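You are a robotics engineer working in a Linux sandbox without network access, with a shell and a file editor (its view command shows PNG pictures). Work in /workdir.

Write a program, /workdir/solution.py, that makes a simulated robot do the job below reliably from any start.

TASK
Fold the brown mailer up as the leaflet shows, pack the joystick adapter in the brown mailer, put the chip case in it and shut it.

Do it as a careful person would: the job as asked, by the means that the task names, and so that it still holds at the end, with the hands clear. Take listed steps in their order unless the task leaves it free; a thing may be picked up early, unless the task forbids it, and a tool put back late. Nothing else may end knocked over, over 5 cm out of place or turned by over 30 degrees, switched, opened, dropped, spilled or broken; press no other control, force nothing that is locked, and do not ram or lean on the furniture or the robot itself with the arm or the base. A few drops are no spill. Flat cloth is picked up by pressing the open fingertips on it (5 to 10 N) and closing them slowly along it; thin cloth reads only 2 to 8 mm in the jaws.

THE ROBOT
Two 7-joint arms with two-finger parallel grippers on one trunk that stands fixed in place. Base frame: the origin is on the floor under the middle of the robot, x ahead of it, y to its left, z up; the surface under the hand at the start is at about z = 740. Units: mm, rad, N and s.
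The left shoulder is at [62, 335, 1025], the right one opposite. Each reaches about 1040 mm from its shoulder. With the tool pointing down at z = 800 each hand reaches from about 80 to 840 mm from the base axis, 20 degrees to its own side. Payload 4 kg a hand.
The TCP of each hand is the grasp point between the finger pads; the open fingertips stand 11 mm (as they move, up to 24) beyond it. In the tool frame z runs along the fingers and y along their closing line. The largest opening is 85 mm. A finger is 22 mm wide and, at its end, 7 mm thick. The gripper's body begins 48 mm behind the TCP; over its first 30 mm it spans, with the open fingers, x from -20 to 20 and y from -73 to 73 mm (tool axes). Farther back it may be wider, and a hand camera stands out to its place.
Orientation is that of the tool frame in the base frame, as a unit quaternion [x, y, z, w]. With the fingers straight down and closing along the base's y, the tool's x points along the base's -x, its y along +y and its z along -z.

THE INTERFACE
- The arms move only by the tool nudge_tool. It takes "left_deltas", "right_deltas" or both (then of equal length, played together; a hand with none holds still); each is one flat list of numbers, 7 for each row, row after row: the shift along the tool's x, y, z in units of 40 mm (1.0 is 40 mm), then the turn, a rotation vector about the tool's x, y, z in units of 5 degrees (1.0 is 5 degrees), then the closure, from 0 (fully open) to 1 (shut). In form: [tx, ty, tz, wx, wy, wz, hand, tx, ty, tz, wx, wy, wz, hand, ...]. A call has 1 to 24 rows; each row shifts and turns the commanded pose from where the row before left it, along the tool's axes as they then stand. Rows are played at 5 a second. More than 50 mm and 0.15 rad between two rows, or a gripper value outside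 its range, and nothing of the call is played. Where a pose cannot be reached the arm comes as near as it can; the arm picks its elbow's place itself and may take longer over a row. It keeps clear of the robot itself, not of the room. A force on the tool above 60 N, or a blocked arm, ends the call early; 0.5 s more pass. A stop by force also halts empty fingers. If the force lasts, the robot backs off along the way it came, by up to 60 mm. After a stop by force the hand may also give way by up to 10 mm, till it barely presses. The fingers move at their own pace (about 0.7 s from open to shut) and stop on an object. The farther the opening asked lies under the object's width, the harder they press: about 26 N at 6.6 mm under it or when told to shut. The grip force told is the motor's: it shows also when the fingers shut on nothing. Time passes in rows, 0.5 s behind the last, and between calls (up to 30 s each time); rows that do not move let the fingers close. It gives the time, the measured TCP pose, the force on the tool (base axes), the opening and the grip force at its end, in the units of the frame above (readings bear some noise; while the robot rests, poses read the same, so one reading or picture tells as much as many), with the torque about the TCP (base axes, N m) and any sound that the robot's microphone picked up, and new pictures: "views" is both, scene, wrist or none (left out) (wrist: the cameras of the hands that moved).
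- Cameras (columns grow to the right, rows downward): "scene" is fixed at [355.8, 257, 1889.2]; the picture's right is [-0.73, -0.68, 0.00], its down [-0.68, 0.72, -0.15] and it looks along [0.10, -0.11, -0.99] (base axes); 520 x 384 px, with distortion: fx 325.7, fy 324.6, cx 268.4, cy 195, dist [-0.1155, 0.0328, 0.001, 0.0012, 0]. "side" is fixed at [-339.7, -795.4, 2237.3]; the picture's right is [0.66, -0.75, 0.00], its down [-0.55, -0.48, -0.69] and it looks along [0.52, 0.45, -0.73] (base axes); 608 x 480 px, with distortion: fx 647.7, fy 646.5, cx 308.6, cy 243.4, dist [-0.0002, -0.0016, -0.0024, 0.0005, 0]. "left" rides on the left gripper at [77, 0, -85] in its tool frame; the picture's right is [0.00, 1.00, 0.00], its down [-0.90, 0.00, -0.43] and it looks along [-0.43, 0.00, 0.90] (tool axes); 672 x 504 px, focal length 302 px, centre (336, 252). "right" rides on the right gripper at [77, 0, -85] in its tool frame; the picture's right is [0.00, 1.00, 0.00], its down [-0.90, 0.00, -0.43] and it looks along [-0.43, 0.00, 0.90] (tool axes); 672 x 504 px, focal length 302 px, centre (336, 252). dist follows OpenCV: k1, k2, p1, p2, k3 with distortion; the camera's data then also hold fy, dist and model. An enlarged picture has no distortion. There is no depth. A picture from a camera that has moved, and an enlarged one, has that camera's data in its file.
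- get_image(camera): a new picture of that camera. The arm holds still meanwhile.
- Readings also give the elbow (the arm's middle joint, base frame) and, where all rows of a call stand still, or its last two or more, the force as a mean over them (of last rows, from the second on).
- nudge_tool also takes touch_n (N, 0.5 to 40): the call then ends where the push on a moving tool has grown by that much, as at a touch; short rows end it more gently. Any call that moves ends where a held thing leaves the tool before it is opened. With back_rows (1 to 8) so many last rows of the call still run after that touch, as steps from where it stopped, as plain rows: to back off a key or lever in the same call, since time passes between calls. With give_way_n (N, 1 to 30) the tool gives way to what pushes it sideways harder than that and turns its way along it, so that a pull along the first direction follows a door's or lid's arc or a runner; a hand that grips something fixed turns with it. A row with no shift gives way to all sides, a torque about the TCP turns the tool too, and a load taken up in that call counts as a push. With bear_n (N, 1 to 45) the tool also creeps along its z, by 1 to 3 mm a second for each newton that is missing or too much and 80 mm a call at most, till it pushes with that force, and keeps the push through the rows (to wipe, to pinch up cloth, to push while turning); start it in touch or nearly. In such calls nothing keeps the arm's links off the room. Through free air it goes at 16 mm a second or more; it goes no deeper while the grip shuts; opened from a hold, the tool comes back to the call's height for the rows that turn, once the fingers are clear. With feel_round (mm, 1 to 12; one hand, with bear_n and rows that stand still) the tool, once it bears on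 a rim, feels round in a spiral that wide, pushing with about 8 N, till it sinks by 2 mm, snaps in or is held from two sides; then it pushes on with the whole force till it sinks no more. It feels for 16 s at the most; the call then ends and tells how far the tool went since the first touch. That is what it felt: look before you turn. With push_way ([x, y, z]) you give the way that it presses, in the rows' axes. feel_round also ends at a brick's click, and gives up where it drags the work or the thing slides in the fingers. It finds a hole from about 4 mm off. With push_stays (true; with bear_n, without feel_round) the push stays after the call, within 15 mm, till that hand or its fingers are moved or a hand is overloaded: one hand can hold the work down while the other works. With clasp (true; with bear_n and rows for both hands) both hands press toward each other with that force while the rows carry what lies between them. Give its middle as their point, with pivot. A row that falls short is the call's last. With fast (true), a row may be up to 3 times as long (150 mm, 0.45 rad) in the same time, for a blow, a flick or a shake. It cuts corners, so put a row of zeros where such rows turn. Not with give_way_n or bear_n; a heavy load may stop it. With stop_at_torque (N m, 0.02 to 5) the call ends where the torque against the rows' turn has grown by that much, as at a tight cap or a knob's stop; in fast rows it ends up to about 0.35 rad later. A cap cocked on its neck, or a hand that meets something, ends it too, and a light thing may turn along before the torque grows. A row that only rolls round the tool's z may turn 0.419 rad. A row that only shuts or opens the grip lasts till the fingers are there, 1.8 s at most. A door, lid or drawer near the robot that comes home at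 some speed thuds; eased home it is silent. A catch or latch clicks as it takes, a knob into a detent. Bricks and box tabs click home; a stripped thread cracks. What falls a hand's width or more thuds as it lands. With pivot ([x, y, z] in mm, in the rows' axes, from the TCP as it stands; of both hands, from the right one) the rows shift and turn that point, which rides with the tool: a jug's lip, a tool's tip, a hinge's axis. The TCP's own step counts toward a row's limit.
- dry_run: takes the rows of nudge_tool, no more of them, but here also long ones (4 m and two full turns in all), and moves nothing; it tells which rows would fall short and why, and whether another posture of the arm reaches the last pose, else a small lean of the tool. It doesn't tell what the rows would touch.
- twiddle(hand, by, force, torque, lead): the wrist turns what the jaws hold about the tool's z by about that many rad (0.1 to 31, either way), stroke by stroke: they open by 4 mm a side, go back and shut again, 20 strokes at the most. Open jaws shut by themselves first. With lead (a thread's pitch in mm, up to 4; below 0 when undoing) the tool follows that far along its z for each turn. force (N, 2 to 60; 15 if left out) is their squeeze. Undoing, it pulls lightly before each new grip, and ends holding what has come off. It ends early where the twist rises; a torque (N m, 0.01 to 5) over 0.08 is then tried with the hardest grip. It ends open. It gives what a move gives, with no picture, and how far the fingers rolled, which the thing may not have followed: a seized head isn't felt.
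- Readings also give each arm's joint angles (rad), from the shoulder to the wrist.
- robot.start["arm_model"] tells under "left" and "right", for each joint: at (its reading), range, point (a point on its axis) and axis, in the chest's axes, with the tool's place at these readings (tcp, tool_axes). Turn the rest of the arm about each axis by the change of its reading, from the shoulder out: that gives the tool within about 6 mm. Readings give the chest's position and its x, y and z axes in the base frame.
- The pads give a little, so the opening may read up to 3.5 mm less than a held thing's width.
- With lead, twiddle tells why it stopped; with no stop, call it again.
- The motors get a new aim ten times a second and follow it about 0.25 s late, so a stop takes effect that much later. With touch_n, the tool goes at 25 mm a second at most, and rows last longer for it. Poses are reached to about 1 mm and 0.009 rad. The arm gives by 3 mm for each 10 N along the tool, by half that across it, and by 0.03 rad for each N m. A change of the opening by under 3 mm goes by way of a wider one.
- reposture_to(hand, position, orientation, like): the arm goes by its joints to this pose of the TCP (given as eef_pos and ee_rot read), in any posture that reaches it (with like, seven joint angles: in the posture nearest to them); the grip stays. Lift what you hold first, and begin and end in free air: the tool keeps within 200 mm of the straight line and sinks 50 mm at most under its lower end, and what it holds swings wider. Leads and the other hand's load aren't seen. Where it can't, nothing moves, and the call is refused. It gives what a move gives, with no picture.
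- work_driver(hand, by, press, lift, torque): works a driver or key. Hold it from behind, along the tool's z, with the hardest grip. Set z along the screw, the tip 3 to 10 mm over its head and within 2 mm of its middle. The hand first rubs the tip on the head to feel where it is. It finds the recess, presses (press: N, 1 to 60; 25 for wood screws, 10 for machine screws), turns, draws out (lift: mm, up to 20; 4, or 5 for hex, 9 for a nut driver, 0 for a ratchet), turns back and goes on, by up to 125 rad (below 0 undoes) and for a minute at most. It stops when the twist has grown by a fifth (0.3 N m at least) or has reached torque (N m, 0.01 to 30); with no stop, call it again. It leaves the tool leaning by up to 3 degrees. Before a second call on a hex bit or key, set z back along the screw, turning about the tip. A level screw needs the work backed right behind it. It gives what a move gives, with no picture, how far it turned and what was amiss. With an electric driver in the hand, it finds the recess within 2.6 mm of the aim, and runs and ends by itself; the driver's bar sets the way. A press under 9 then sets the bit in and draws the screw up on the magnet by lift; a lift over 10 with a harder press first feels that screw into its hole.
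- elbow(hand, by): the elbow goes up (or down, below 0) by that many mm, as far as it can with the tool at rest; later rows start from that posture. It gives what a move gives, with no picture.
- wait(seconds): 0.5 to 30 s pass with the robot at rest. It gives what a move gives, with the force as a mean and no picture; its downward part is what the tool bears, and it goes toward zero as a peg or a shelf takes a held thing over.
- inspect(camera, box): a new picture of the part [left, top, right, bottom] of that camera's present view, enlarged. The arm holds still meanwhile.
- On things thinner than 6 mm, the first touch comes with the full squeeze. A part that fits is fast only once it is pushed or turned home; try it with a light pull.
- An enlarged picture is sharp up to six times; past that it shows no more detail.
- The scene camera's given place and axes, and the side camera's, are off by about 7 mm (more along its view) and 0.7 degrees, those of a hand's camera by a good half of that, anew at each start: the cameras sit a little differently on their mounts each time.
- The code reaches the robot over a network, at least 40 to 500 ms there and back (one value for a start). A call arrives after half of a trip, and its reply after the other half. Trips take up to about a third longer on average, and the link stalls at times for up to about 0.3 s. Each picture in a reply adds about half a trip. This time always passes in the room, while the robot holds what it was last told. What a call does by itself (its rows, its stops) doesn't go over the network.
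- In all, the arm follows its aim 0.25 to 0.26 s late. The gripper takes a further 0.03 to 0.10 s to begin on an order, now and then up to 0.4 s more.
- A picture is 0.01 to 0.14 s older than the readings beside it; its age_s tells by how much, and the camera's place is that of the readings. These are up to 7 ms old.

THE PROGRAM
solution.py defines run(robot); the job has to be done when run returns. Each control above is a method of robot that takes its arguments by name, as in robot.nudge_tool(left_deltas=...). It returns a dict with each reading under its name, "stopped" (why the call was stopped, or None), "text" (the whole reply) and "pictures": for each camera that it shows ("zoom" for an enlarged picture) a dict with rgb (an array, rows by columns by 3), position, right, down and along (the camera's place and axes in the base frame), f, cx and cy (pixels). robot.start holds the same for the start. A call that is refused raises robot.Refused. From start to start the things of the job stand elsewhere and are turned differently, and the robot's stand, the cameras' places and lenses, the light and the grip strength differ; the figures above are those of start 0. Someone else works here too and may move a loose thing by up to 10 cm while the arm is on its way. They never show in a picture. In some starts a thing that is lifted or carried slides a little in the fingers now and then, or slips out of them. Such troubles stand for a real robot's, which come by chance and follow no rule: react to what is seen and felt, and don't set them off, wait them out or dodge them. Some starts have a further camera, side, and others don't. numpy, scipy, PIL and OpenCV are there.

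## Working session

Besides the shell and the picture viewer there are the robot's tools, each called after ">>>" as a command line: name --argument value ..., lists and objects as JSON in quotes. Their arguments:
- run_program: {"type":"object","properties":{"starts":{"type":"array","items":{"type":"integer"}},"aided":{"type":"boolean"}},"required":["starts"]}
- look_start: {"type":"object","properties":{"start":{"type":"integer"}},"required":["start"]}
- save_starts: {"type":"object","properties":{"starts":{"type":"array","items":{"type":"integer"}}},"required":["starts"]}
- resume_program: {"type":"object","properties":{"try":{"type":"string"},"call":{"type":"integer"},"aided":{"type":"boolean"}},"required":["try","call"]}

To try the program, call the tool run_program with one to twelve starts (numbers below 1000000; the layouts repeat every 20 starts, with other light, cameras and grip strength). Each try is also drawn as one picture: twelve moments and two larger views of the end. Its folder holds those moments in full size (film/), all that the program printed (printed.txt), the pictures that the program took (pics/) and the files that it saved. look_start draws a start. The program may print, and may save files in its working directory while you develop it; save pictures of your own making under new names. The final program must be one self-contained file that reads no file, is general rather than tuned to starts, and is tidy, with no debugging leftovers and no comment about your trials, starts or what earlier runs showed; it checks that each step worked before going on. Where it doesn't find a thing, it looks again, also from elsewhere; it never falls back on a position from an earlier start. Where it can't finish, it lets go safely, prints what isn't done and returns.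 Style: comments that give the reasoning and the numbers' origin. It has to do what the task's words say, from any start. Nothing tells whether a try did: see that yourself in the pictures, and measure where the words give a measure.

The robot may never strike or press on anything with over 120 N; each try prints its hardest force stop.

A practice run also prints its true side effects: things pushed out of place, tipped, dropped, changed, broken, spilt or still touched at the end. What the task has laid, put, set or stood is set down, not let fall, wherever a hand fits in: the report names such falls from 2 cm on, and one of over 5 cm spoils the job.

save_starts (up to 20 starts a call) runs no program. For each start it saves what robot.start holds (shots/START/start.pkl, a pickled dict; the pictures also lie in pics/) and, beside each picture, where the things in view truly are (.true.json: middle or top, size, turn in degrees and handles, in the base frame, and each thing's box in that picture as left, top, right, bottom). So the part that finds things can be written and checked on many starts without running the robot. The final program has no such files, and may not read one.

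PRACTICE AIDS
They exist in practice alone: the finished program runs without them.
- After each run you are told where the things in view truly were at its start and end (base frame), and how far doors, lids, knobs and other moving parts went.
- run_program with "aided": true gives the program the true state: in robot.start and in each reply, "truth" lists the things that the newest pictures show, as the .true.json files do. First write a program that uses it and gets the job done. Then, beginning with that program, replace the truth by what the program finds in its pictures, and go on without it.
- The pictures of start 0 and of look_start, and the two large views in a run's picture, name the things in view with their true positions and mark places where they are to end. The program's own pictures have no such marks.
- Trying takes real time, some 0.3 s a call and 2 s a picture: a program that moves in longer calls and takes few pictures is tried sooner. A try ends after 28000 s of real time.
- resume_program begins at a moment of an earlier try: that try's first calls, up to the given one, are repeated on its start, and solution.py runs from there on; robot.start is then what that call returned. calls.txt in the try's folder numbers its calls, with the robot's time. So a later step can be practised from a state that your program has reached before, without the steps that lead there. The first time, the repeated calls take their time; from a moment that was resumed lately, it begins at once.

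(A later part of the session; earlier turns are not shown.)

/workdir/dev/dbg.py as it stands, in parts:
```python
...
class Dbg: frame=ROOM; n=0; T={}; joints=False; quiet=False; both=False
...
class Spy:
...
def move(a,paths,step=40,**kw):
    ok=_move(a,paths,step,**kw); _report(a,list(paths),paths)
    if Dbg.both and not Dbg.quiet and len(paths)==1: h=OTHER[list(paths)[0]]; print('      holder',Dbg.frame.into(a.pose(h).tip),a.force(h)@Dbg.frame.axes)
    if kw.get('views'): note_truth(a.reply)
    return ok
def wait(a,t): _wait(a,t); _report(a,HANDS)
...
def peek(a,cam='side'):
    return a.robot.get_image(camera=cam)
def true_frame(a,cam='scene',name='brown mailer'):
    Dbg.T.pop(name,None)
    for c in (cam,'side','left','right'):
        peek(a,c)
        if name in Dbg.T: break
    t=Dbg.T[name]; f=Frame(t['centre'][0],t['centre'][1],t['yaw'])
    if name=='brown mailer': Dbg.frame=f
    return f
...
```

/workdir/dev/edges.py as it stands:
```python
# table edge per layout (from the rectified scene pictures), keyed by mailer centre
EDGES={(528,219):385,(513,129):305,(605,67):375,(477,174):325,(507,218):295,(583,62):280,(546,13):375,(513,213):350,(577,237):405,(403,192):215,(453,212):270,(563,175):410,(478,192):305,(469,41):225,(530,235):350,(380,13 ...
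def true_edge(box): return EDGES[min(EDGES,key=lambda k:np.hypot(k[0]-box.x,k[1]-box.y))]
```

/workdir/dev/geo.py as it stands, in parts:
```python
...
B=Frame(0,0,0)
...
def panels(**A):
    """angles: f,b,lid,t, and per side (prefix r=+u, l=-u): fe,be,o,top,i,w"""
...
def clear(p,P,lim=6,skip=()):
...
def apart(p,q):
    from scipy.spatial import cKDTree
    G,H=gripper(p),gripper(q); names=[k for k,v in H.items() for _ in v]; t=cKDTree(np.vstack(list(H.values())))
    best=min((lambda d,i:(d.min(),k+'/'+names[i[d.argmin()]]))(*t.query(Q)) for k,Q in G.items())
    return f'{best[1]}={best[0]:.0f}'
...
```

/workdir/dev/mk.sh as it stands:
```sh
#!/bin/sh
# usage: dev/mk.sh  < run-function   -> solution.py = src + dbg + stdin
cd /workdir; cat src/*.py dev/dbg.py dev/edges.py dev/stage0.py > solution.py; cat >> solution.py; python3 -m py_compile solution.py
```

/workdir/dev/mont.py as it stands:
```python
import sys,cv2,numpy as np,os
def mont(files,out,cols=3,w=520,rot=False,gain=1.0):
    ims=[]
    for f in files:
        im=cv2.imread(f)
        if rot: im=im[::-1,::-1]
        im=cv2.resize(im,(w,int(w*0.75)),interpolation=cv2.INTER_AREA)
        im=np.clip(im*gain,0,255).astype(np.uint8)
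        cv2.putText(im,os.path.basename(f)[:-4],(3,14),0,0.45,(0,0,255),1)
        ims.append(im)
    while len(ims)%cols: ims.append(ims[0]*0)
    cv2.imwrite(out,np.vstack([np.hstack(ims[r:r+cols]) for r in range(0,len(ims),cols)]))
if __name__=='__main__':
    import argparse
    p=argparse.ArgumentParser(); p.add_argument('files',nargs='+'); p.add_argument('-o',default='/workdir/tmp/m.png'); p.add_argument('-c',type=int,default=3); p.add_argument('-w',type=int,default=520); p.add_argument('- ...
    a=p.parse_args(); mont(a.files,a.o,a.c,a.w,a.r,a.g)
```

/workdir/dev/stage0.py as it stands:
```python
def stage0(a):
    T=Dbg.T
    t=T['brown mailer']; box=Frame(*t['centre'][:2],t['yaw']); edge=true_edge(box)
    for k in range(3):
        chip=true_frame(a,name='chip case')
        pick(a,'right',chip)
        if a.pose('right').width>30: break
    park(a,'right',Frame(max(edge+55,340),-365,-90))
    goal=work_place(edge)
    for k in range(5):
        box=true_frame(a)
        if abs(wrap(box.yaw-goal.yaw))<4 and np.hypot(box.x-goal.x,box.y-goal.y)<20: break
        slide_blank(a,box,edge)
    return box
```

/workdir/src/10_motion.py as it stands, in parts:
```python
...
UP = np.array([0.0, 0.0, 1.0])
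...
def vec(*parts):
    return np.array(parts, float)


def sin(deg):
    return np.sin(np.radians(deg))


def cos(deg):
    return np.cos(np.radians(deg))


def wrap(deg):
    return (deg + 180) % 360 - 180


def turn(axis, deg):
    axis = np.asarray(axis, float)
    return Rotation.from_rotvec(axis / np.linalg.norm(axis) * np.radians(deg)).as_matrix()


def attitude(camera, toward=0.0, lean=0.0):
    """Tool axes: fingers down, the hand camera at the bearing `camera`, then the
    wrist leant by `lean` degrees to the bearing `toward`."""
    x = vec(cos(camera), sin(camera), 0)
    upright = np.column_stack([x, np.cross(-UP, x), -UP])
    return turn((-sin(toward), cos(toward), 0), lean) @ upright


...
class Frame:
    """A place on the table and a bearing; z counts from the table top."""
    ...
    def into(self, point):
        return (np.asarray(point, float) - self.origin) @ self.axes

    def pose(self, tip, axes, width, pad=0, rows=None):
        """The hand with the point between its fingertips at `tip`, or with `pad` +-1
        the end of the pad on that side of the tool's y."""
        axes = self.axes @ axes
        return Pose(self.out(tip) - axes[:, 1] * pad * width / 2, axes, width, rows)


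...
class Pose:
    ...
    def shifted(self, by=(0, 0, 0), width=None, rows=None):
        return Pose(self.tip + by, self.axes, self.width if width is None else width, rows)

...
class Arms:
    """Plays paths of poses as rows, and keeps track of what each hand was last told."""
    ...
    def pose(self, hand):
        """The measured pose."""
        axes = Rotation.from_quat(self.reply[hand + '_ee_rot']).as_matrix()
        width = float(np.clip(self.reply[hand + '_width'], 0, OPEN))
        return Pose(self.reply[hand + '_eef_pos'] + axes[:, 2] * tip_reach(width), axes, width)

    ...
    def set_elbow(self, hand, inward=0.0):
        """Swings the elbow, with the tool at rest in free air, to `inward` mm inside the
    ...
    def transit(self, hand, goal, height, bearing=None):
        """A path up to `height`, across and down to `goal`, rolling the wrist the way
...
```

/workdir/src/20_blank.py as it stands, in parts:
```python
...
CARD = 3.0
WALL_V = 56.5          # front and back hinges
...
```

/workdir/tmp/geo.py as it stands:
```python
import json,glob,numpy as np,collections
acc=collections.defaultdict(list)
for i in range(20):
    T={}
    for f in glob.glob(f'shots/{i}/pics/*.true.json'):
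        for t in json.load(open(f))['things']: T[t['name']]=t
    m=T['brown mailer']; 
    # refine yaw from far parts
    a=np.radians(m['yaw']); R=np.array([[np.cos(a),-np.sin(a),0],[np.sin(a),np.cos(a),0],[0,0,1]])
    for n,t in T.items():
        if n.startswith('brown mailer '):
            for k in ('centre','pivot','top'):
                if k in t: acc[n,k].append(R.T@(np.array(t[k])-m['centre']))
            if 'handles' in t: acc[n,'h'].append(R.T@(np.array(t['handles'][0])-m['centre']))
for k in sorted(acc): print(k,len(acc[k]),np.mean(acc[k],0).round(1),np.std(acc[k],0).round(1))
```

```bash
cd /workdir; head -12 runs/032_start16/printed.txt; tail -3 runs/032_start16/calls.txt; cat > src/35_sides.py <<'E'


# The rest is done with the lid away from the robot. Side +1 is then the right hand's, -1 the left's.
HAND_OF = {1: 'right', -1: 'left'}
EAR_U = 90.0           # hinges of the ears
GRIP_U = 45.0          # where a hand pinches the front wall, on its own side


def outward(side, lean, swing=0):
    """Tool axes leaning out over one end of the box, with the camera away from the lid;
    `swing` turns the whole toward the front."""
    return attitude(-90 - side * swing, 90 - side * (90 + swing), lean)


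def grip_pose(box, side, width, height=28, rows=None):
    """At the front wall, with the camera outward and a lean that leaves room for the other hand."""
    return box.pose((side * GRIP_U, -WALL_V, height), attitude(90 - 90 * side, 90 - 90 * side, 10), width, rows=rows)


def take_wall(arms, box, side):
    hand = HAND_OF[side]
    arms.move({hand: arms.transit(hand, grip_pose(box, side, 34, 80), 110)})
    arms.move({hand: [grip_pose(box, side, 34, rows=3), grip_pose(box, side, 34), grip_pose(box, side, 0),
                      grip_pose(box, side, 0, rows=3)]}, views='wrist')


def carry(arms, box, side, goal):
    """Drags the box over the table by its front wall."""
    turned = wrap(goal.yaw - box.yaw)
    count = int(max(abs(turned) / 6, np.hypot(goal.x - box.x, goal.y - box.y) / 20)) + 1
    places = [Frame(box.x + (goal.x - box.x) * s, box.y + (goal.y - box.y) * s, box.yaw + turned * s)
              for s in np.arange(1, count + 1) / count]
    Dbg.frame = goal
    arms.move({HAND_OF[side]: [grip_pose(place, side, 0, 29) for place in places] + [grip_pose(goal, side, 0, rows=2)]}, views='wrist')
    return goal


def ear_pose(box, side, end, angle, radius=38, out=0, height=30):
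    """The shut tips behind the front (end -1) or back (+1) ear. They lean far out to pass under the lid's wing."""
    axes = outward(side, 55, np.interp(angle, (60, 160), (0, 12)) if end > 0 else 0)
    along, normal = vec(side * cos(angle), -end * sin(angle), 0), vec(side * sin(angle), end * cos(angle), 0)
    tips = 11 * abs(normal @ axes[:, 0]) + 5 * abs(normal @ axes[:, 1])
    return box.pose(vec(side * EAR_U, end * WALL_V, height) + along * radius + normal * (CARD / 2 + tips + out), axes, 0)


def fold_ear(arms, box, side, end, fold=165, hold=4):
    hand = HAND_OF[side]
    start = ear_pose(box, side, end, -30, 30, 14)
    path = [ear_pose(box, side, end, a, np.interp(a, (0, 90), (30, 38))) for a in list(range(-30, fold - 10, 12)) + [fold - 5, fold]]
    arms.move({hand: [start.shifted(box.axes @ vec(side * 60, 0, 30))]})
    arms.move({hand: [start] + path + [path[-1]]}, views='wrist')
    arms.wait(hold)
    peek(arms)
    arms.move({hand: path[-3:9:-2] + [ear_pose(box, side, end, 85, 38, 10), ear_pose(box, side, end, 85, 38, 80, 60)]}, views='wrist')
E
cat > tmp/c1.py <<'E'
exec(open('dev/geo.py').read())
base=dict(b=90,f=90,lid=-7,t=8,be=-26,fe=-29)
hold=grip_pose(B,-1,3)
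print(clear(hold,panels(**base)))
for end,k in((1,'rbe'),(-1,'rfe')):
    p=ear_pose(B,1,end,-30,30,14); print('start',B.into(p.tip),clear(p,panels(**base)),'|',clear(p.shifted((30,0,15)),panels(**base)),'|',clear(p.shifted((60,0,30)),panels(**base)))
    for a in (-26,0,20,45,70,90,120,145,165):
        p=ear_pose(B,1,end,a,np.interp(a,(0,90),(30,38)))
        print(a,B.into(p.tip),clear(p,panels(**{**base,k:a}),lim=10),'|',apart(p,hold))
    base[k]=92
E
python3 tmp/c1.py
```

```text
#1 pic    T  M[489. -10.   1.] y-180.0 t0 bw=90 l=-8 lbe=-26 rbe=-26 tf=8
#2 101s l [  -9.3 -128.5   38.4] d[ 2.7 -2.  -1.6] e1 F[ 0.1  0.4 -0.2] w39.8 ey246   
#2 101s r [ -0.1 123.6 246.9] d[-0.3  1.1  0.5] e0 F[-0.7 -0.1  0.2] w0.0 ey-300   
#5 113s r [ 5.2 -5.6 30.4] d[ 0.2 -0.6  0.4] e0 F[-0.8 -0.2 -0.3] w0.0 ey-79   
      holder [  -9.3 -128.6   38.5] [ 0.2 -0.1  0.2]
#6 115s r [ 4.2 13.4  4.5] d[-0.8 -0.6  8.4] e1 F[ 5.9  4.1 18.3] w0.0 ey-70   
      holder [  -9.  -128.6   38.7] [-0.2 -0.3 -0.6]
#7 116s r [ 4.2 13.4  4.5] d[-0.8 -0.6 12.3] e1 F[ 5.9  4.1 24.7] w0.0 ey-72   
      holder [  -9.  -128.6   38.7] [-0.1 -0.7  0. ]
#8 118s l [ -11.5 -100.6    2.8] d[0.5 0.  1.9] e0 F[ 0.3 -0.2  4.5] w39.8 ey101   
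      holder [ 4.1 13.4  4.6] [ 4.6  3.7 23.6]
#9 121s l [-12.7 -96.3   2.7] d[-0.7  4.3  1.8] e1 F[  1.1 -10.    5.5] w41.7 ey93   
56 152.2 s nudge_tool
57 154.9 s wait
58 155.1 s get_image
pad-:f=-0 pad+:f=0 ilink-:f=4 ilink+:f=4 knuck-:f=4 knuck+:f=4
start [102.8  94.4  30. ] pad-:rbe=3 ilink-:rbe=4 knuck-:rbe=4 pad+:rbe=6 | pad-:rbe=3 pad+:rbe=3 | 
-26 [111.4  81.   30. ] pad+:rbe=-1 pad-:rbe=-1 back-:rbe=-1 back+:rbe=-1 knuck+:rw=7 knuck-:rbe=10 ilink-:rbe=10 | pad+/knuck+=179
0 [120.  69.  30.] pad+:rbe=-0 pad-:rbe=-0 back+:rbe=3 back-:rbe=3 | pad+/knuck+=181
20 [124.2  57.7  30. ] pad+:rbe=-0 pad-:rbe=1 back+:rbe=3 back-:rbe=7 | pad+/knuck+=180
45 [122.   40.5  30. ] pad+:rbe=-1 back+:rbe=2 pad-:rbe=2 | pad+/pad+=170
70 [110.   25.3  30. ] pad+:rbe=-1 back+:rbe=0 pad-:rbe=3 | pad+/pad+=153
90 [95.1 18.5 30. ] pad+:rbe=-1 back+:rbe=-1 pad-:rbe=3 | pad+/pad+=136
120 [78.3 19.4 30. ] pad+:rbe=-1 back+:rbe=0 pad-:rbe=3 | pad+/pad+=121
145 [65.3 25.5 30. ] pad+:rbe=-1 back+:rbe=2 pad-:rbe=2 | pad+/pad+=113
165 [56.6 34.5 30. ] pad+:rbe=-1 pad-:rbe=1 back+:rbe=3 bbox:rw=6 ilink+:rbe=6 ilink+:b=7 back-:rbe=8 ilink+:lid=9 pad+:b=9 ilink+:rw=9 ilink-:rbe=10 pad-:b=10 ilink-:b=10 | knuck+/bbox=109
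start [102.8 -94.4  30. ] pad-:rfe=1 pad+:rfe=3 knuck-:rfe=4 back-:rfe=4 ilink-:rfe=5 | pad-:rfe=1 pad+:rfe=1 | 
-26 [111.4 -81.   30. ] pad+:rfe=-1 pad-:rfe=-1 back-:rfe=-1 back+:rfe=-1 knuck-:rfe=10 ilink-:rfe=10 | pad+/pad-=141
0 [120. -69.  30.] pad+:rfe=-0 pad-:rfe=-0 back+:rfe=3 back-:rfe=3 | pad+/pad-=150
20 [124.2 -57.7  30. ] pad+:rfe=-0 pad-:rfe=1 back+:rfe=3 back-:rfe=7 | pad+/pad+=154
45 [122.  -40.5  30. ] pad+:rfe=-1 back+:rfe=2 pad-:rfe=2 | pad+/pad+=152
70 [109.9 -25.2  30. ] pad+:rfe=-1 back+:rfe=0 pad-:rfe=3 | pad+/pad+=140
90 [ 94.4 -18.5  30. ] pad+:rfe=-1 back+:rfe=-1 pad-:rfe=3 | pad+/pad+=126
120 [ 79.2 -18.8  30. ] pad+:rfe=-1 back+:rfe=1 pad-:rfe=2 | pad+/pad+=111
145 [ 65.8 -24.7  30. ] pad+:rfe=-1 pad-:rfe=2 back+:rfe=2 back-:rfe=9 | pad+/pad+=97
165 [ 56.6 -34.2  30. ] pad+:rfe=-0 ilink+:rfe=0 pad-:rfe=1 ilink+:f=2 ilink-:rfe=2 ilink-:f=2 back+:rfe=3 knuck+:rfe=5 back-:rfe=6 knuck-:rfe=8 knuck+:f=8 knuck-:f=8 pad-:f=10 pad+:f=10 | pad+/pad+=87
```

```bash
cd /workdir; python3 - <<'E'
s=open('src/35_sides.py').read()
s=s.replace("axes = outward(side, 55, np.interp(angle, (60, 160), (0, 12)) if end > 0 else 0)","axes = outward(side, 55, np.interp(angle, (60, 160), (0, 12))) if end > 0 else outward(side, 35)")
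s=s.replace("start = ear_pose(box, side, end, -30, 30, 14)","start = ear_pose(box, side, end, -30, 36, 20)")
s=s.replace("""    arms.move({hand: [start.shifted(box.axes @ vec(side * 60, 0, 30))]})
""","""    arms.move({hand: arms.transit(hand, start.shifted(box.axes @ vec(side * 65, 0, 30)), 60)})
""")
s=s.replace("ear_pose(box, side, end, 85, 38, 80, 60)]","ear_pose(box, side, end, 85, 38, 85, 60)]")
open('src/35_sides.py','w').write(s)
E
sh dev/mk.sh <<'E'
def run(robot):
    a=Arms(Spy(robot)); Dbg.both=False; Dbg.joints=True
    box=true_frame(a); edge=315
    goal=Frame(max(edge+75,430),0,-90)
    a.move({'right':[a.aim['right'].shifted(50*UP+box.axes@vec(10,-15,0))]})
    a.move({'right':a.transit('right',goal.pose((260,0,150),outward(1,20),0),265)})
    take_wall(a,box,-1)
    box=carry(a,box,-1,goal)
    a.set_elbow('right',0)
    fold_ear(a,box,1,1,165,4)
    fold_ear(a,box,1,-1,165,0.5)
    peek(a)
E
```

```text
(no output)
```

>>> resume_program --try "032_start16" --call 57 --aided true

```text
start 16: the program ran to its end; ended at 198 s after 18 calls; force stops 0; side effects: mailer front is still touched; picture: runs/033_start16/film.png
truly, at the start (base frame, mm): brown mailer middle [478.0, 65.0, 741.0], turned -79.0 degrees; joystick adapter middle [417.0, 369.0, 748.0], turned 88.0 degrees; brown mailer inside top [482.0, 66.0, 743.0], turned -79.0 degrees; chip case middle [435.0, -211.0, 748.0], turned 39.0 degrees; brown mailer right wall top middle [508.0, -90.0, 741.0], turned to 0.0 degrees (shut 90.0, open 0.0); brown mailer right inner wall middle [514.0, -123.0, 741.0], turned to 0.0 degrees (shut 90.0, open 0.0); brown mailer right outer wall middle [501.0, -57.0, 741.0], turned to -0.0 degrees (shut 90.0, open 0.0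); brown mailer right back ear middle [584.0, -32.0, 741.0], turned to 0.0 degrees (shut 90.0, open 0.0); brown mailer left inner wall middle [442.0, 253.0, 741.0], turned to 0.0 degrees (shut 90.0, open 0.0); brown mailer right front ear middle [415.0, -64.0, 741.0], turned to -0.0 degrees (shut 90.0, open 0.0); brown mailer left back ear middle [540.0, 194.0, 741.0], turned to 0.0 degrees (shut 90.0, open 0.0); brown mailer left wall top middle [448.0, 220.0, 741.0], turned to 0.0 degrees (shut 90.0, open 0.0); brown mailer left lid wing middle [628.0, 200.0, 741.0], turned to 0.0 degrees (shut 90.0, open 0.0); brown mailer left outer wall middle [455.0, 187.0, 741.0], turned to -0.0 degrees (shut 90.0, open 0.0); brown mailer right lid wing middle [668.0, -5.0, 741.0], turned to 0.0 degrees (shut 90.0, open 0.0); brown mailer back wall middle [564.0, 81.0, 741.0], turned to -0.0 degrees (shut 90.0, open 0.0)
truly, at the end (base frame, mm): brown mailer middle [429.0, -3.0, 743.0], turned -90.0 degrees; joystick adapter middle [417.0, 369.0, 748.0], turned 88.0 degrees; brown mailer inside top [433.0, -3.0, 745.0], turned -90.0 degrees; chip case middle [369.0, -366.0, 748.0], turned 90.0 degrees; brown mailer front wall middle [373.0, -2.0, 774.0], turned to 89.2 degrees (shut 90.0, open 0.0); brown mailer left front ear middle [360.0, 109.0, 771.0], turned to -31.0 degrees (shut 90.0, open 0.0); brown mailer right inner wall middle [429.0, -194.0, 745.0], turned to 1.0 degrees (shut 90.0, open 0.0); brown mailer right wall top middle [429.0, -160.0, 744.0], turned to 1.1 degrees (shut 90.0, open 0.0); brown mailer left outer wall middle [430.0, 121.0, 742.0], turned to 0.9 degrees (shut 90.0, open 0.0); brown mailer right outer wall middle [429.0, -127.0, 744.0],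 turned to -1.7 degrees (shut 90.0, open 0.0); brown mailer right front ear middle [398.0, -92.0, 775.0], turned to 89.6 degrees (shut 90.0, open 0.0); brown mailer right back ear middle [486.0, -117.0, 774.0], turned to 3.2 degrees (shut 90.0, open 0.0); brown mailer back wall middle [488.0, -2.0, 773.0], turned to 87.0 degrees (shut 90.0, open 0.0); brown mailer left wall top middle [430.0, 155.0, 742.0], turned to 0.2 degrees (shut 90.0, open 0.0); brown mailer right lid wing middle [502.0, -106.0, 860.0], turned to 0.5 degrees (shut 90.0, open 0.0); brown mailer left back ear middle [499.0, 110.0, 770.0], turned to -26.1 degrees (shut 90.0, open 0.0)
truly, parts that move: brown mailer right wall top turns from 90 (shut) to 0 (open) degrees: 0 at the start, 0 to 4.5 on the way, 1.1 at the end; brown mailer right inner wall turns from 90 (shut) to 0 (open) degrees: 0 at the start, 0 to 1 on the way, 1 at the end; brown mailer right outer wall turns from 90 (shut) to 0 (open) degrees: -0 at the start, -6.4 to 0.1 on the way, -1.7 at the end; brown mailer right back ear turns from 90 (shut) to 0 (open) degrees: 0 at the start, -26.2 to 10.5 on the way, 3.2 at the end; brown mailer left inner wall turns from 90 (shut) to 0 (open) degrees: 0 at the start, 0 to 0 on the way, -0 at the end; brown mailer right front ear turns from 90 (shut) to 0 (open) degrees: -0 at the start, -58.5 to 163.3 on the way, 89.6 at the end; brown mailer left back ear turns from 90 (shut) to 0 (open) degrees: 0 at the start, -26.2 to 0 on the way, -26.1 at the end; brown mailer left wall top turns from 90 (shut) to 0 (open) degrees: 0 at the start, 0 to 0.2 on the way, 0.2 at the end
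d[ 2.9  2.1 -3.5] e1 F[-0.4 -0.7  0.7] w0.0 ey-87 1.08 0.72 0.12 2.08 1.66 0.46 -1.01  
#3 162s r [ 60.8 247.8 152. ] d[ 0.8 -2.2  2. ] e0 F[-0.8 -0.5  0.8] w0.0 ey-536 -0.91 0.67 -1.21 1.95 0.36 0.87 2.73  
#4 165s l [-45.1 -56.7  79.3] d[-0.1 -0.2 -0.7] e0 F[ 0.3 -0.8  0.1] w34.2 ey85 0.80 0.95 0.69 1.19 -0.62 1.37 -0.11  
#5 168s l [-45.5 -56.8  27.1] d[-0.5 -0.3 -0.9] e0 F[-0.  -0.1  0.3] w3.0 ey75 0.80 1.02 0.66 1.22 -0.64 1.27 -0.09  
    T  M[ 2. -1.  2.] y0.0 t0 bw=83 fw=90 l=-8 lbe=-26 lfe=-31 rfe=-31 tf=8
#6 173s l [-45.8 -56.8  28.4] d[-0.8 -0.3  0.4] e0 F[-0.1  0.1  0.5] w3.0 ey48 1.25 0.77 0.94 2.07 -1.14 0.85 -1.14  
    T  M[ 2. -1.  2.] y0.0 t1 bw=82 fw=89 l=-8 lbe=-26 lfe=-31 rfe=-31
#8 176s r [169.4 102.   59.3] d[-0.6 -0.6 -0.7] e0 F[-0.3  0.8  0. ] w0.0 ey-666 -0.89 1.54 -1.37 1.68 0.64 0.82 2.82  
#9 181s r [61.1 39.7 32.4] d[4.5 5.2 2.4] e1 F[7.9 5.6 7.3] w0.0 ey-570 -0.63 1.25 -0.95 2.15 0.75 -0.08 2.41  
    T  M[ -1. -10.   4.] y-2.0 t2 bw=128 fw=91 l=-29 lbe=-26 lfe=-31 low=2 rbe=10 rfe=-31 row=-6 rwt=4
#10 186s l [-50.8 -63.5  28. ]  F[-9.8 -9.7  3.8] w3.1 ey50 1.25 0.77 0.94 2.07 -1.12 0.86 -1.15  
#10 186s r [61.1 39.8 32.6]  F[7.2 6.7 6.6] w0.0 ey-571 -0.63 1.26 -0.96 2.15 0.75 -0.08 2.41  
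#11 pic    T  M[ -1. -10.   4.] y-2.0 t2 bw=128 fw=91 l=-28 lbe=-26 lfe=-31 low=2 rbe=10 rfe=-31 row=-6 rwt=4
#12 188s r [183.9  26.8  60.1] d[0.  0.3 0.1] e0 F[0.2 0.8 0.4] w0.0 ey-698 -1.06 1.49 -1.32 1.99 0.72 0.64 2.71  
    T  M[ 2. -0.  3.] y0.0 t1 bw=90 fw=89 lbe=-26 lfe=-31 rbe=3 rfe=-31 riw=1 row=-2 rwt=1
#13 190s r [ 169.7 -102.9   60.1] d[0.1 0.2 0.1] e0 F[-0.3  1.   0.3] w0.0 J4=2.41 ey-594 -0.87 0.94 -1.14 2.41 0.84 0.28 2.29  
#14 194s r [ 56.7 -33.5  29.7] d[-0.1  0.4 -0.3] e0 F[ 0.5  0.3 -0.3] w0.0 ey-462 -0.37 0.95 -0.91 2.18 0.84 0.14 2.10  
    T  M[ 3. -1.  3.] y0.0 t1 bw=87 fw=89 lbe=-26 lfe=-31 rbe=3 rfe=163 riw=1 row=-2 rwt=1
#15 196s l [-45.  -57.2  28.7]  F[-0.1 -0.4 -0.2] w2.9 ey53 1.25 0.77 0.94 2.08 -1.15 0.84 -1.14  
#15 196s r [ 56.7 -33.4  29.6]  F[0.3 0.7 0.1] w0.0 ey-462 -0.37 0.95 -0.91 2.18 0.84 0.14 2.10  
#16 pic    T  M[ 3. -1.  3.] y0.0 t1 bw=87 fw=89 lbe=-26 lfe=-31 rbe=3 rfe=163 riw=1 row=-2 rwt=1
#17 198s r [185.3 -28.3  60.2] d[ 0.8 -1.7  0.2] e0 F[ 0.3  0.9 -0.3] w0.0 ey-622 -0.89 1.08 -1.23 2.17 0.79 0.54 2.40  
    T  M[ 3. -1.  3.] y0.0 t1 bw=87 fw=89 lbe=-26 lfe=-31 rbe=3 rfe=90 riw=1 row=-2 rwt=1
#18 pic    T  M[ 3. -1.  3.] y0.0 t1 bw=87 fw=89 lbe=-26 lfe=-31 rbe=3 rfe=90 riw=1 row=-2 rwt=1
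```

```bash
cd /workdir; ls runs/033_start16/pics | tail -22 | grep png; python3 dev/mont.py $(ls runs/033_start16/pics/*.png | tail -9 | head -9) -c 3 -w 500
```

```text
081_scene.png
086_left.png
087_left.png
091_right.png
094_side.png
095_right.png
097_right.png
100_side.png
101_right.png
102_side.png
```

View /workdir/tmp/m.png

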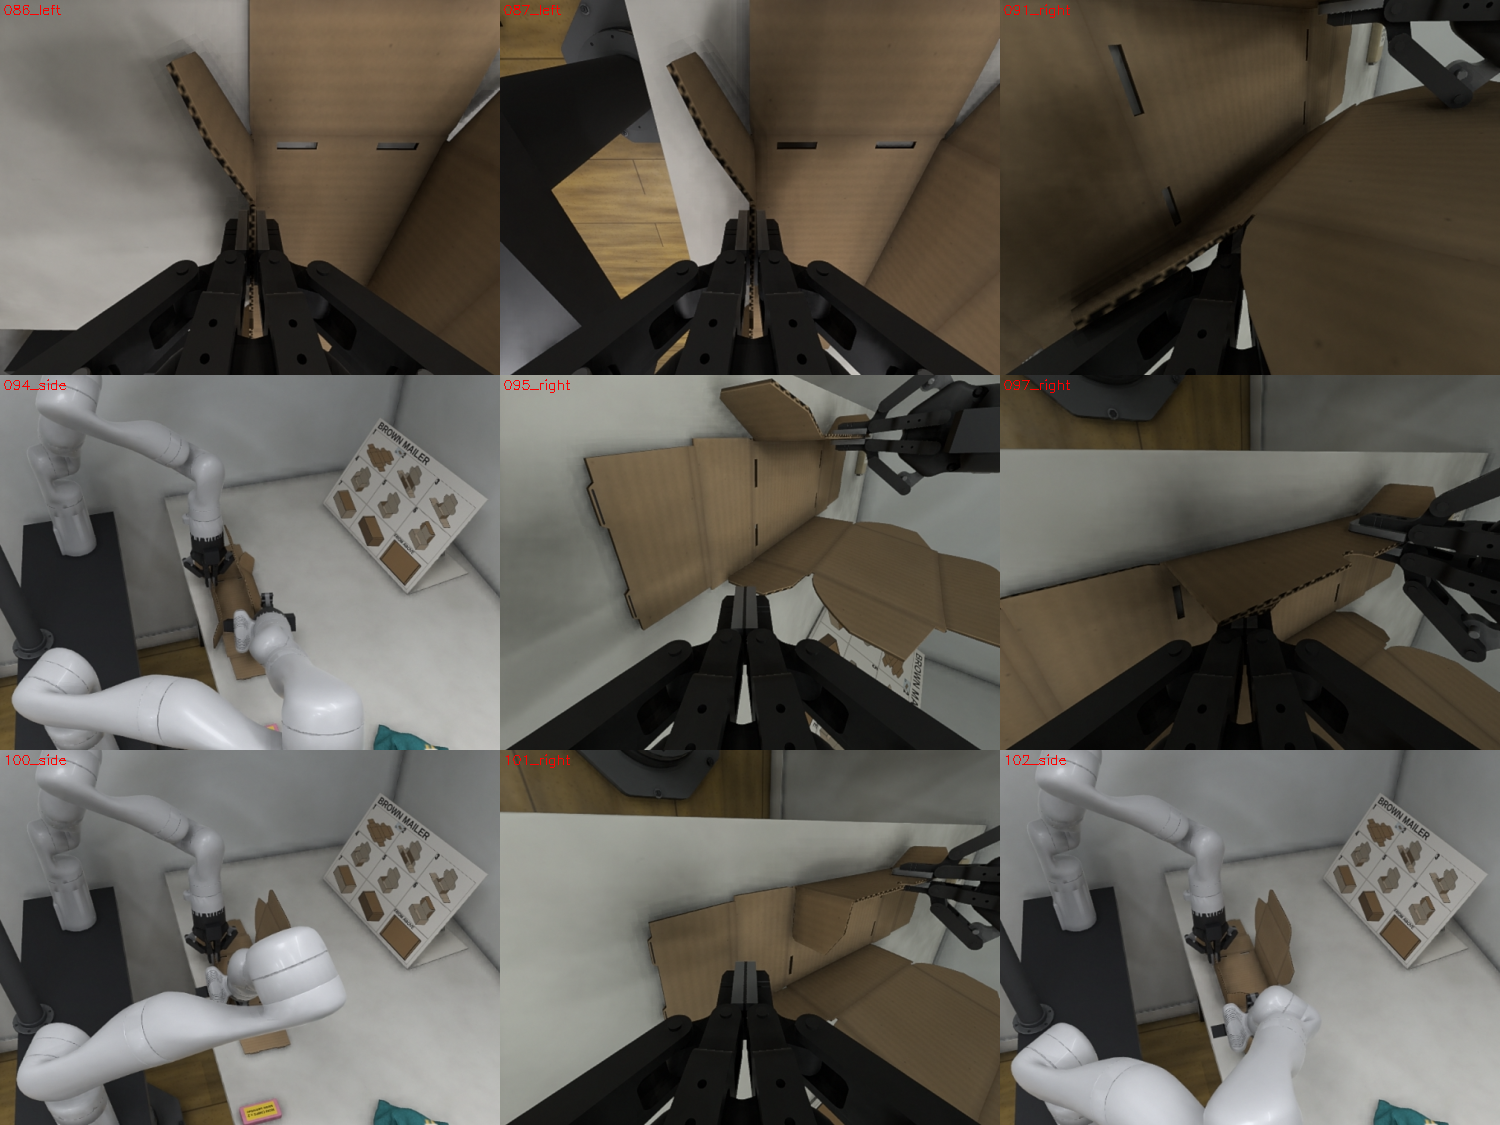

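```bash
cd /workdir
cat > dev/ik.py <<'E'
# offline IK with elbow offset (exec after geo.py)
import pickle
AM=pickle.load(open('/workdir/shots/16/start.pkl','rb'))['arm_model']; CH=vec(0,0,1025)
def fk(hand,q):
    m=AM[hand]; side=1 if hand=='left' else -1
    axes,shift,J=np.eye(3),np.zeros(3),[]
    for p,ax,a,at in zip(m['point'],m['axis'],q,m['at']):
        J.append(axes@p+shift+CH); st=turn(ax,np.degrees(a-at)); axes,shift=axes@st,shift+axes@(p-st@p)
    ac=np.cross(J[5]-J[1],UP)*side
    return axes@m['tcp']+shift+CH, axes@np.array(m['tool_axes']).T, J, (J[3]-J[1])@ac/np.linalg.norm(ac)
def ik(hand,p,inward=0,q0=None):
    q0=np.array(q0 if q0 is not None else [0.4,0.6,0.05,1.6,0.05,1.0,0.0])
    def e(q):
        t,A,J,o=fk(hand,q); return np.r_[t-p.tcp,300*Rotation.from_matrix(A.T@p.axes).as_rotvec(),0.2*(o-inward)]
    r=least_squares(e,q0,max_nfev=80); J=fk(hand,r.x)[2]
    return r.x,f"q {' '.join(f'{x:.2f}' for x in r.x)} err {np.linalg.norm(r.fun[:6]):.0f} elbow {J[3].round()} wrist {J[5].round()}"
E
cat > tmp/c1.py <<'E'
exec(open('dev/geo.py').read()); exec(open('dev/ik.py').read())
for xc in (455,490):
  box=Frame(xc,-60,90)
  for inward in (0,100):
    print(xc,inward); q=None
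    for name,p in (('hold',grip_pose(box,1,0)),('start',ear_pose(box,1,1,-30,36,20)),('b90',ear_pose(box,1,1,90)),('b165',ear_pose(box,1,1,165)),('f0',ear_pose(box,1,-1,-30,36,20)),('f165',ear_pose(box,1,-1,165)),
                 ('wedge',Frame(xc,-130,90).pose((230,0,10),outward(1,45),40))):
        q,s=ik('left',p,inward,q); print('  ',name,s)
E
python3 tmp/c1.py
```

```text
455 0
   hold q 0.58 0.82 0.02 1.51 -0.24 0.73 -1.96 err 0 elbow [ 320.  167. 1313.] wrist [ 512.   43. 1096.]
   start q 0.06 0.94 0.03 2.35 1.43 -1.00 -1.39 err 0 elbow [ 400.  315. 1272.] wrist [353. 318. 961.]
   b90 q 0.07 0.95 0.02 2.03 1.69 -0.99 -1.78 err 0 elbow [ 401.  311. 1271.] wrist [454. 308. 961.]
   b165 q 0.17 0.96 0.02 1.93 1.78 -1.01 -1.87 err 0 elbow [ 401.  277. 1266.] wrist [478. 264. 961.]
   f0 q 0.20 0.87 0.02 1.64 2.17 -0.77 -2.56 err 0 elbow [ 376.  272. 1297.] wrist [ 558.  236. 1043.]
   f165 q 0.33 0.80 0.02 1.84 1.97 -0.65 -2.44 err 0 elbow [ 346.  237. 1319.] wrist [ 489.  188. 1043.]
   wedge q 0.00 0.88 0.02 2.03 1.79 -0.83 -1.88 err 0 elbow [ 386.  335. 1291.] wrist [455. 335. 985.]
455 100
   hold q 0.89 0.87 0.57 1.53 -0.78 0.90 -1.57 err 0 elbow [ 269.   81. 1293.] wrist [ 511.   43. 1096.]
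   start q 0.35 0.98 0.41 2.36 -1.71 1.32 1.70 err 0 elbow [ 393.  216. 1256.] wrist [352. 318. 961.]
   b90 q 0.36 0.99 0.43 2.04 -1.57 1.31 1.39 err 0 elbow [ 392.  212. 1254.] wrist [453. 308. 961.]
   b165 q 0.46 1.00 0.44 1.94 -1.51 1.33 1.32 err 0 elbow [ 383.  179. 1249.] wrist [477. 264. 961.]
   f0 q 0.50 0.92 0.52 1.66 -1.30 1.07 0.75 err 0 elbow [ 358.  174. 1278.] wrist [ 558.  236. 1043.]
   f165 q 0.65 0.85 0.51 1.86 -1.42 0.96 0.83 err 0 elbow [ 316.  142. 1301.] wrist [ 489.  188. 1043.]
   wedge q 0.30 0.93 0.45 2.05 -1.49 1.15 1.33 err 0 elbow [ 385.  235. 1275.] wrist [455. 335. 985.]
490 0
   hold q 0.54 0.87 0.02 1.39 -0.23 0.81 -1.95 err 0 elbow [ 338.  169. 1296.] wrist [ 547.   43. 1096.]
   start q 0.05 0.93 0.03 2.24 1.51 -0.98 -1.53 err 0 elbow [ 398.  318. 1276.] wrist [388. 318. 961.]
   b90 q 0.06 0.97 0.02 1.91 1.76 -1.00 -1.89 err 0 elbow [ 406.  313. 1264.] wrist [489. 308. 961.]
   b165 q 0.16 0.99 0.02 1.81 1.85 -1.04 -1.97 err 0 elbow [ 407.  280. 1257.] wrist [513. 264. 961.]
   f0 q 0.18 0.92 0.02 1.50 2.24 -0.83 -2.65 err 0 elbow [ 390.  274. 1280.] wrist [ 593.  236. 1043.]
   f165 q 0.31 0.84 0.02 1.72 2.07 -0.69 -2.55 err 0 elbow [ 360.  240. 1306.] wrist [ 524.  188. 1043.]
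   wedge q 0.00 0.91 0.02 1.91 1.87 -0.85 -2.00 err 0 elbow [ 392.  335. 1284.] wrist [490. 335. 985.]
490 100
   hold q 0.84 0.93 0.59 1.40 -0.78 0.97 -1.58 err 0 elbow [ 290.   81. 1274.] wrist [ 546.   43. 1096.]
   start q 0.34 0.97 0.42 2.25 -1.67 1.30 1.58 err 0 elbow [ 391.  218. 1259.] wrist [387. 318. 961.]
   b90 q 0.35 1.01 0.44 1.92 -1.54 1.33 1.29 err 0 elbow [ 398.  213. 1247.] wrist [488. 308. 961.]
   b165 q 0.44 1.03 0.45 1.82 -1.48 1.36 1.23 err 0 elbow [ 390.  182. 1239.] wrist [512. 264. 961.]
   f0 q 0.48 0.97 0.54 1.52 -1.27 1.12 0.68 err 0 elbow [ 373.  175. 1260.] wrist [ 593.  236. 1043.]
   f165 q 0.62 0.89 0.52 1.74 -1.37 1.00 0.75 err 0 elbow [ 331.  144. 1288.] wrist [ 524.  188. 1043.]
   wedge q 0.30 0.95 0.46 1.93 -1.45 1.17 1.22 err 0 elbow [ 391.  235. 1266.] wrist [490. 335. 985.]
```

```bash
cd /workdir; sed -n 57,70p runs/033_start16/calls.txt; cat > tmp/c1.py <<'E'
exec(open('dev/geo.py').read()); exec(open('dev/ik.py').read())
for hand,side,yc in(('right',1,0),('left',-1,-60)):
  box=Frame(460,yc,-90)
  for inward in (0,70):
    print(hand,inward); q=[0.3,0.8,0.1*side,1.9,0.5*side,1.1,2.0]
    if hand=='left': q=[0.3,0.8,0.1,1.9,-0.5,1.1,-2.0]
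    else: q=[0.3,0.8,0.1,1.9,0.5,1.1,2.0]
    for name,p in (('wait',box.pose((side*200,0,150),outward(side,20),0)),('start',ear_pose(box,side,1,-30,36,20)),('b165',ear_pose(box,side,1,165)),('f0',ear_pose(box,side,-1,-30,36,20)),('f165',ear_pose(box,side,-1,165)),
                 ('wedge',box.pose((side*230,0,10),outward(side,45),40)),('roll',box.pose((side*70,0,30),outward(side,0),40))):
        q,s=ik(hand,p,inward,q); print('  ',name,s)
E
python3 tmp/c1.py
```

```text
57 155.3 s wait
58 155.5 s get_image
59 156.6 s nudge_tool
60 162.4 s nudge_tool
61 164.9 s nudge_tool
62 168.4 s nudge_tool
63 172.8 s nudge_tool
64 174.0 s reposture_to
65 175.9 s nudge_tool
66 180.7 s nudge_tool
67 185.5 s wait
68 185.6 s get_image
69 187.9 s nudge_tool
70 189.6 s nudge_tool
right 0
   wait q 0.05 0.40 0.02 1.89 -0.47 0.89 3.41 err 0 elbow [ 225. -327. 1412.] wrist [ 460. -314. 1203.]
   start q -0.08 1.03 0.02 1.64 -1.20 1.09 4.18 err 0 elbow [ 419. -366. 1241.] wrist [ 563. -378.  961.]
   b165 q 0.03 0.94 0.02 2.08 -1.71 0.96 4.56 err 0 elbow [ 400. -325. 1273.] wrist [ 438. -324.  961.]
   f0 q 0.13 0.67 0.03 2.35 -1.51 0.63 4.50 err 0 elbow [ 319. -301. 1355.] wrist [ 357. -296. 1043.]
   f165 q 0.23 0.72 0.02 2.11 -1.34 0.63 4.16 err 0 elbow [ 330. -271. 1342.] wrist [ 426. -248. 1043.]
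   wedge q -0.31 0.90 0.02 1.94 -1.02 0.93 4.37 err 0 elbow [ 373. -437. 1286.] wrist [ 460. -465.  985.]
   roll q 0.59 0.71 0.02 1.73 -0.02 0.70 2.59 err 0 elbow [ 292. -182. 1343.] wrist [ 460.  -70. 1102.]
right 70
   wait q 0.45 0.44 0.57 1.91 -0.70 1.01 3.64 err 0 elbow [ 225. -256. 1405.] wrist [ 460. -314. 1203.]
   start q 0.11 1.05 0.33 1.64 -1.37 1.31 4.24 err 0 elbow [ 425. -296. 1232.] wrist [ 563. -378.  961.]
   b165 q 0.24 0.96 0.31 2.09 -1.76 1.18 4.52 err 0 elbow [ 397. -255. 1265.] wrist [ 438. -324.  961.]
   f0 q 0.40 0.69 0.39 2.36 -1.53 0.85 4.52 err 0 elbow [ 311. -231. 1348.] wrist [ 357. -296. 1043.]
   f165 q 0.48 0.74 0.37 2.12 -1.44 0.85 4.22 err 0 elbow [ 315. -202. 1334.] wrist [ 426. -248. 1043.]
   wedge q -0.10 0.92 0.33 1.95 -1.17 1.13 4.49 err 0 elbow [ 394. -370. 1277.] wrist [ 460. -465.  985.]
   roll q 0.84 0.74 0.41 1.74 -0.41 0.75 2.92 err 0 elbow [ 255. -122. 1335.] wrist [ 460.  -70. 1102.]
left 0
   wait q 0.20 0.42 0.02 1.87 -0.48 0.85 -3.00 err 0 elbow [ 228.  301. 1410.] wrist [ 460.  254. 1203.]
   start q 0.03 1.03 0.02 1.64 -1.29 1.04 -2.12 err 0 elbow [ 421.  323. 1242.] wrist [562. 318. 961.]
   b165 q 0.19 0.94 0.02 2.06 -1.86 0.93 -1.74 err 0 elbow [ 395.  272. 1273.] wrist [437. 264. 961.]
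   f0 q 0.32 0.67 0.03 2.31 -1.65 0.60 -1.84 err 0 elbow [ 311.  251. 1354.] wrist [ 357.  236. 1043.]
   f165 q 0.38 0.73 0.02 2.05 -1.40 0.59 -2.21 err 0 elbow [ 323.  230. 1337.] wrist [ 426.  188. 1043.]
   wedge q -0.17 0.89 0.02 2.00 -1.17 0.88 -1.89 err 0 elbow [ 382.  391. 1289.] wrist [460. 405. 985.]
   roll q 0.68 0.77 0.02 1.60 -0.02 0.77 -3.80 err 0 elbow [ 290.  149. 1327.] wrist [ 460.   10. 1102.]
left 70
   wait q 0.59 0.45 0.56 1.89 -0.72 0.98 -2.77 err 0 elbow [ 218.  232. 1403.] wrist [ 460.  254. 1203.]
   start q 0.23 1.05 0.33 1.65 -1.46 1.26 -2.08 err 0 elbow [ 418.  253. 1233.] wrist [562. 318. 961.]
   b165 q 0.39 0.96 0.31 2.07 -1.89 1.15 -1.82 err 0 elbow [ 382.  203. 1265.] wrist [437. 264. 961.]
   f0 q 0.59 0.70 0.38 2.32 -1.65 0.82 -1.87 err 0 elbow [ 290.  185. 1346.] wrist [ 357.  236. 1043.]
   f165 q 0.63 0.76 0.37 2.06 -1.51 0.81 -2.17 err 0 elbow [ 298.  164. 1330.] wrist [ 426.  188. 1043.]
   wedge q 0.04 0.91 0.32 2.00 -1.30 1.09 -1.81 err 0 elbow [ 394.  322. 1281.] wrist [460. 405. 985.]
   roll q 0.92 0.79 0.41 1.61 -0.40 0.82 -3.49 err 0 elbow [ 247.   93. 1318.] wrist [ 460.   10. 1102.]
```

```bash
cd /workdir; python3 - <<'E'
s=open('src/35_sides.py').read()
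s=s.replace("""# The rest is done with the lid away from the robot. Side +1 is then the right hand's, -1 the left's.
HAND_OF = {1: 'right', -1: 'left'}""","""# The ends are folded with the lid toward the robot, which keeps the wrists off their stops.
SIDE_YAW = 90.0
HAND_OF = {1: 'left', -1: 'right'}""")
s=s.replace("""def grip_pose(box, side, width, height=28, rows=None):
    \"\"\"At the front wall, with the camera outward and a lean that leaves room for the other hand.\"\"\"
    return box.pose((side * GRIP_U, -WALL_V, height), attitude(90 - 90 * side, 90 - 90 * side, 10), width, rows=rows)""",
"""def grip_pose(box, side, width, height=28, rows=None):
    \"\"\"At the front wall, with the camera outward to leave room for the other hand.\"\"\"
    return box.pose((side * GRIP_U, -WALL_V, height), attitude(90 - 90 * side), width, rows=rows)""")
i=s.index('def ear_pose')
s=s[:i]+'''def ear_pose(box, side, end, angle, out=0, up=0):
    """The shut tips behind the front (end -1) or back (+1) ear. At the back they lean far
    out to pass under the lid's wing, and push low, since nothing holds that wall upright."""
    if end > 0:
        late = np.interp(angle, (60, 140), (0, 1))
        axes, height, radius = outward(side, 45 + 10 * late, 12 * late), 14 + 6 * late, 42 - 4 * late
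    else:
        axes, height, radius = outward(side, 35), 30, 36
    along, normal = vec(side * cos(angle), -end * sin(angle), 0), vec(side * sin(angle), end * cos(angle), 0)
    tips = 11 * abs(normal @ axes[:, 0]) + 5 * abs(normal @ axes[:, 1])
    return box.pose(vec(side * EAR_U, end * WALL_V, height + up) + along * radius + normal * (CARD / 2 + tips + out), axes, 0)


def fold_ear(arms, box, side, end, fold=165):
    hand = HAND_OF[side]
    start = ear_pose(box, side, end, -30, 20)
    path = [ear_pose(box, side, end, a) for a in list(range(-30, fold - 10, 12)) + [fold - 5, fold]]
    arms.move({hand: arms.transit(hand, start.shifted(box.axes @ vec(side * 55, 0, 30)), 50)})
    arms.move({hand: [start] + path[:7]}, views='wrist')
    arms.move({hand: path[7:] + [path[-1].shifted(rows=4)]}, views='wrist')
    arms.move({hand: path[-3:9:-2] + [ear_pose(box, side, end, 85, 10), ear_pose(box, side, end, 85, 75, 30)]}, views='wrist')
'''
open('src/35_sides.py','w').write(s)
E
sh dev/mk.sh <<'E'
def run(robot):
    a=Arms(Spy(robot)); Dbg.both=False; Dbg.joints=True
    box=true_frame(a); edge=315
    goal=Frame(np.clip(480,edge+80,edge+240),-60,90)
    a.move({'left':a.transit('left',goal.pose((270,0,130),outward(1,20),0),100),'right':[a.aim['right'].shifted(90*UP+box.axes@vec(0,-25,0))]})
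    take_wall(a,box,-1)
    box=carry(a,box,-1,goal)
    a.set_elbow('left',70)
    fold_ear(a,box,1,1,172)
    fold_ear(a,box,1,-1,165)
    peek(a)
E
```

```text
(no output)
```

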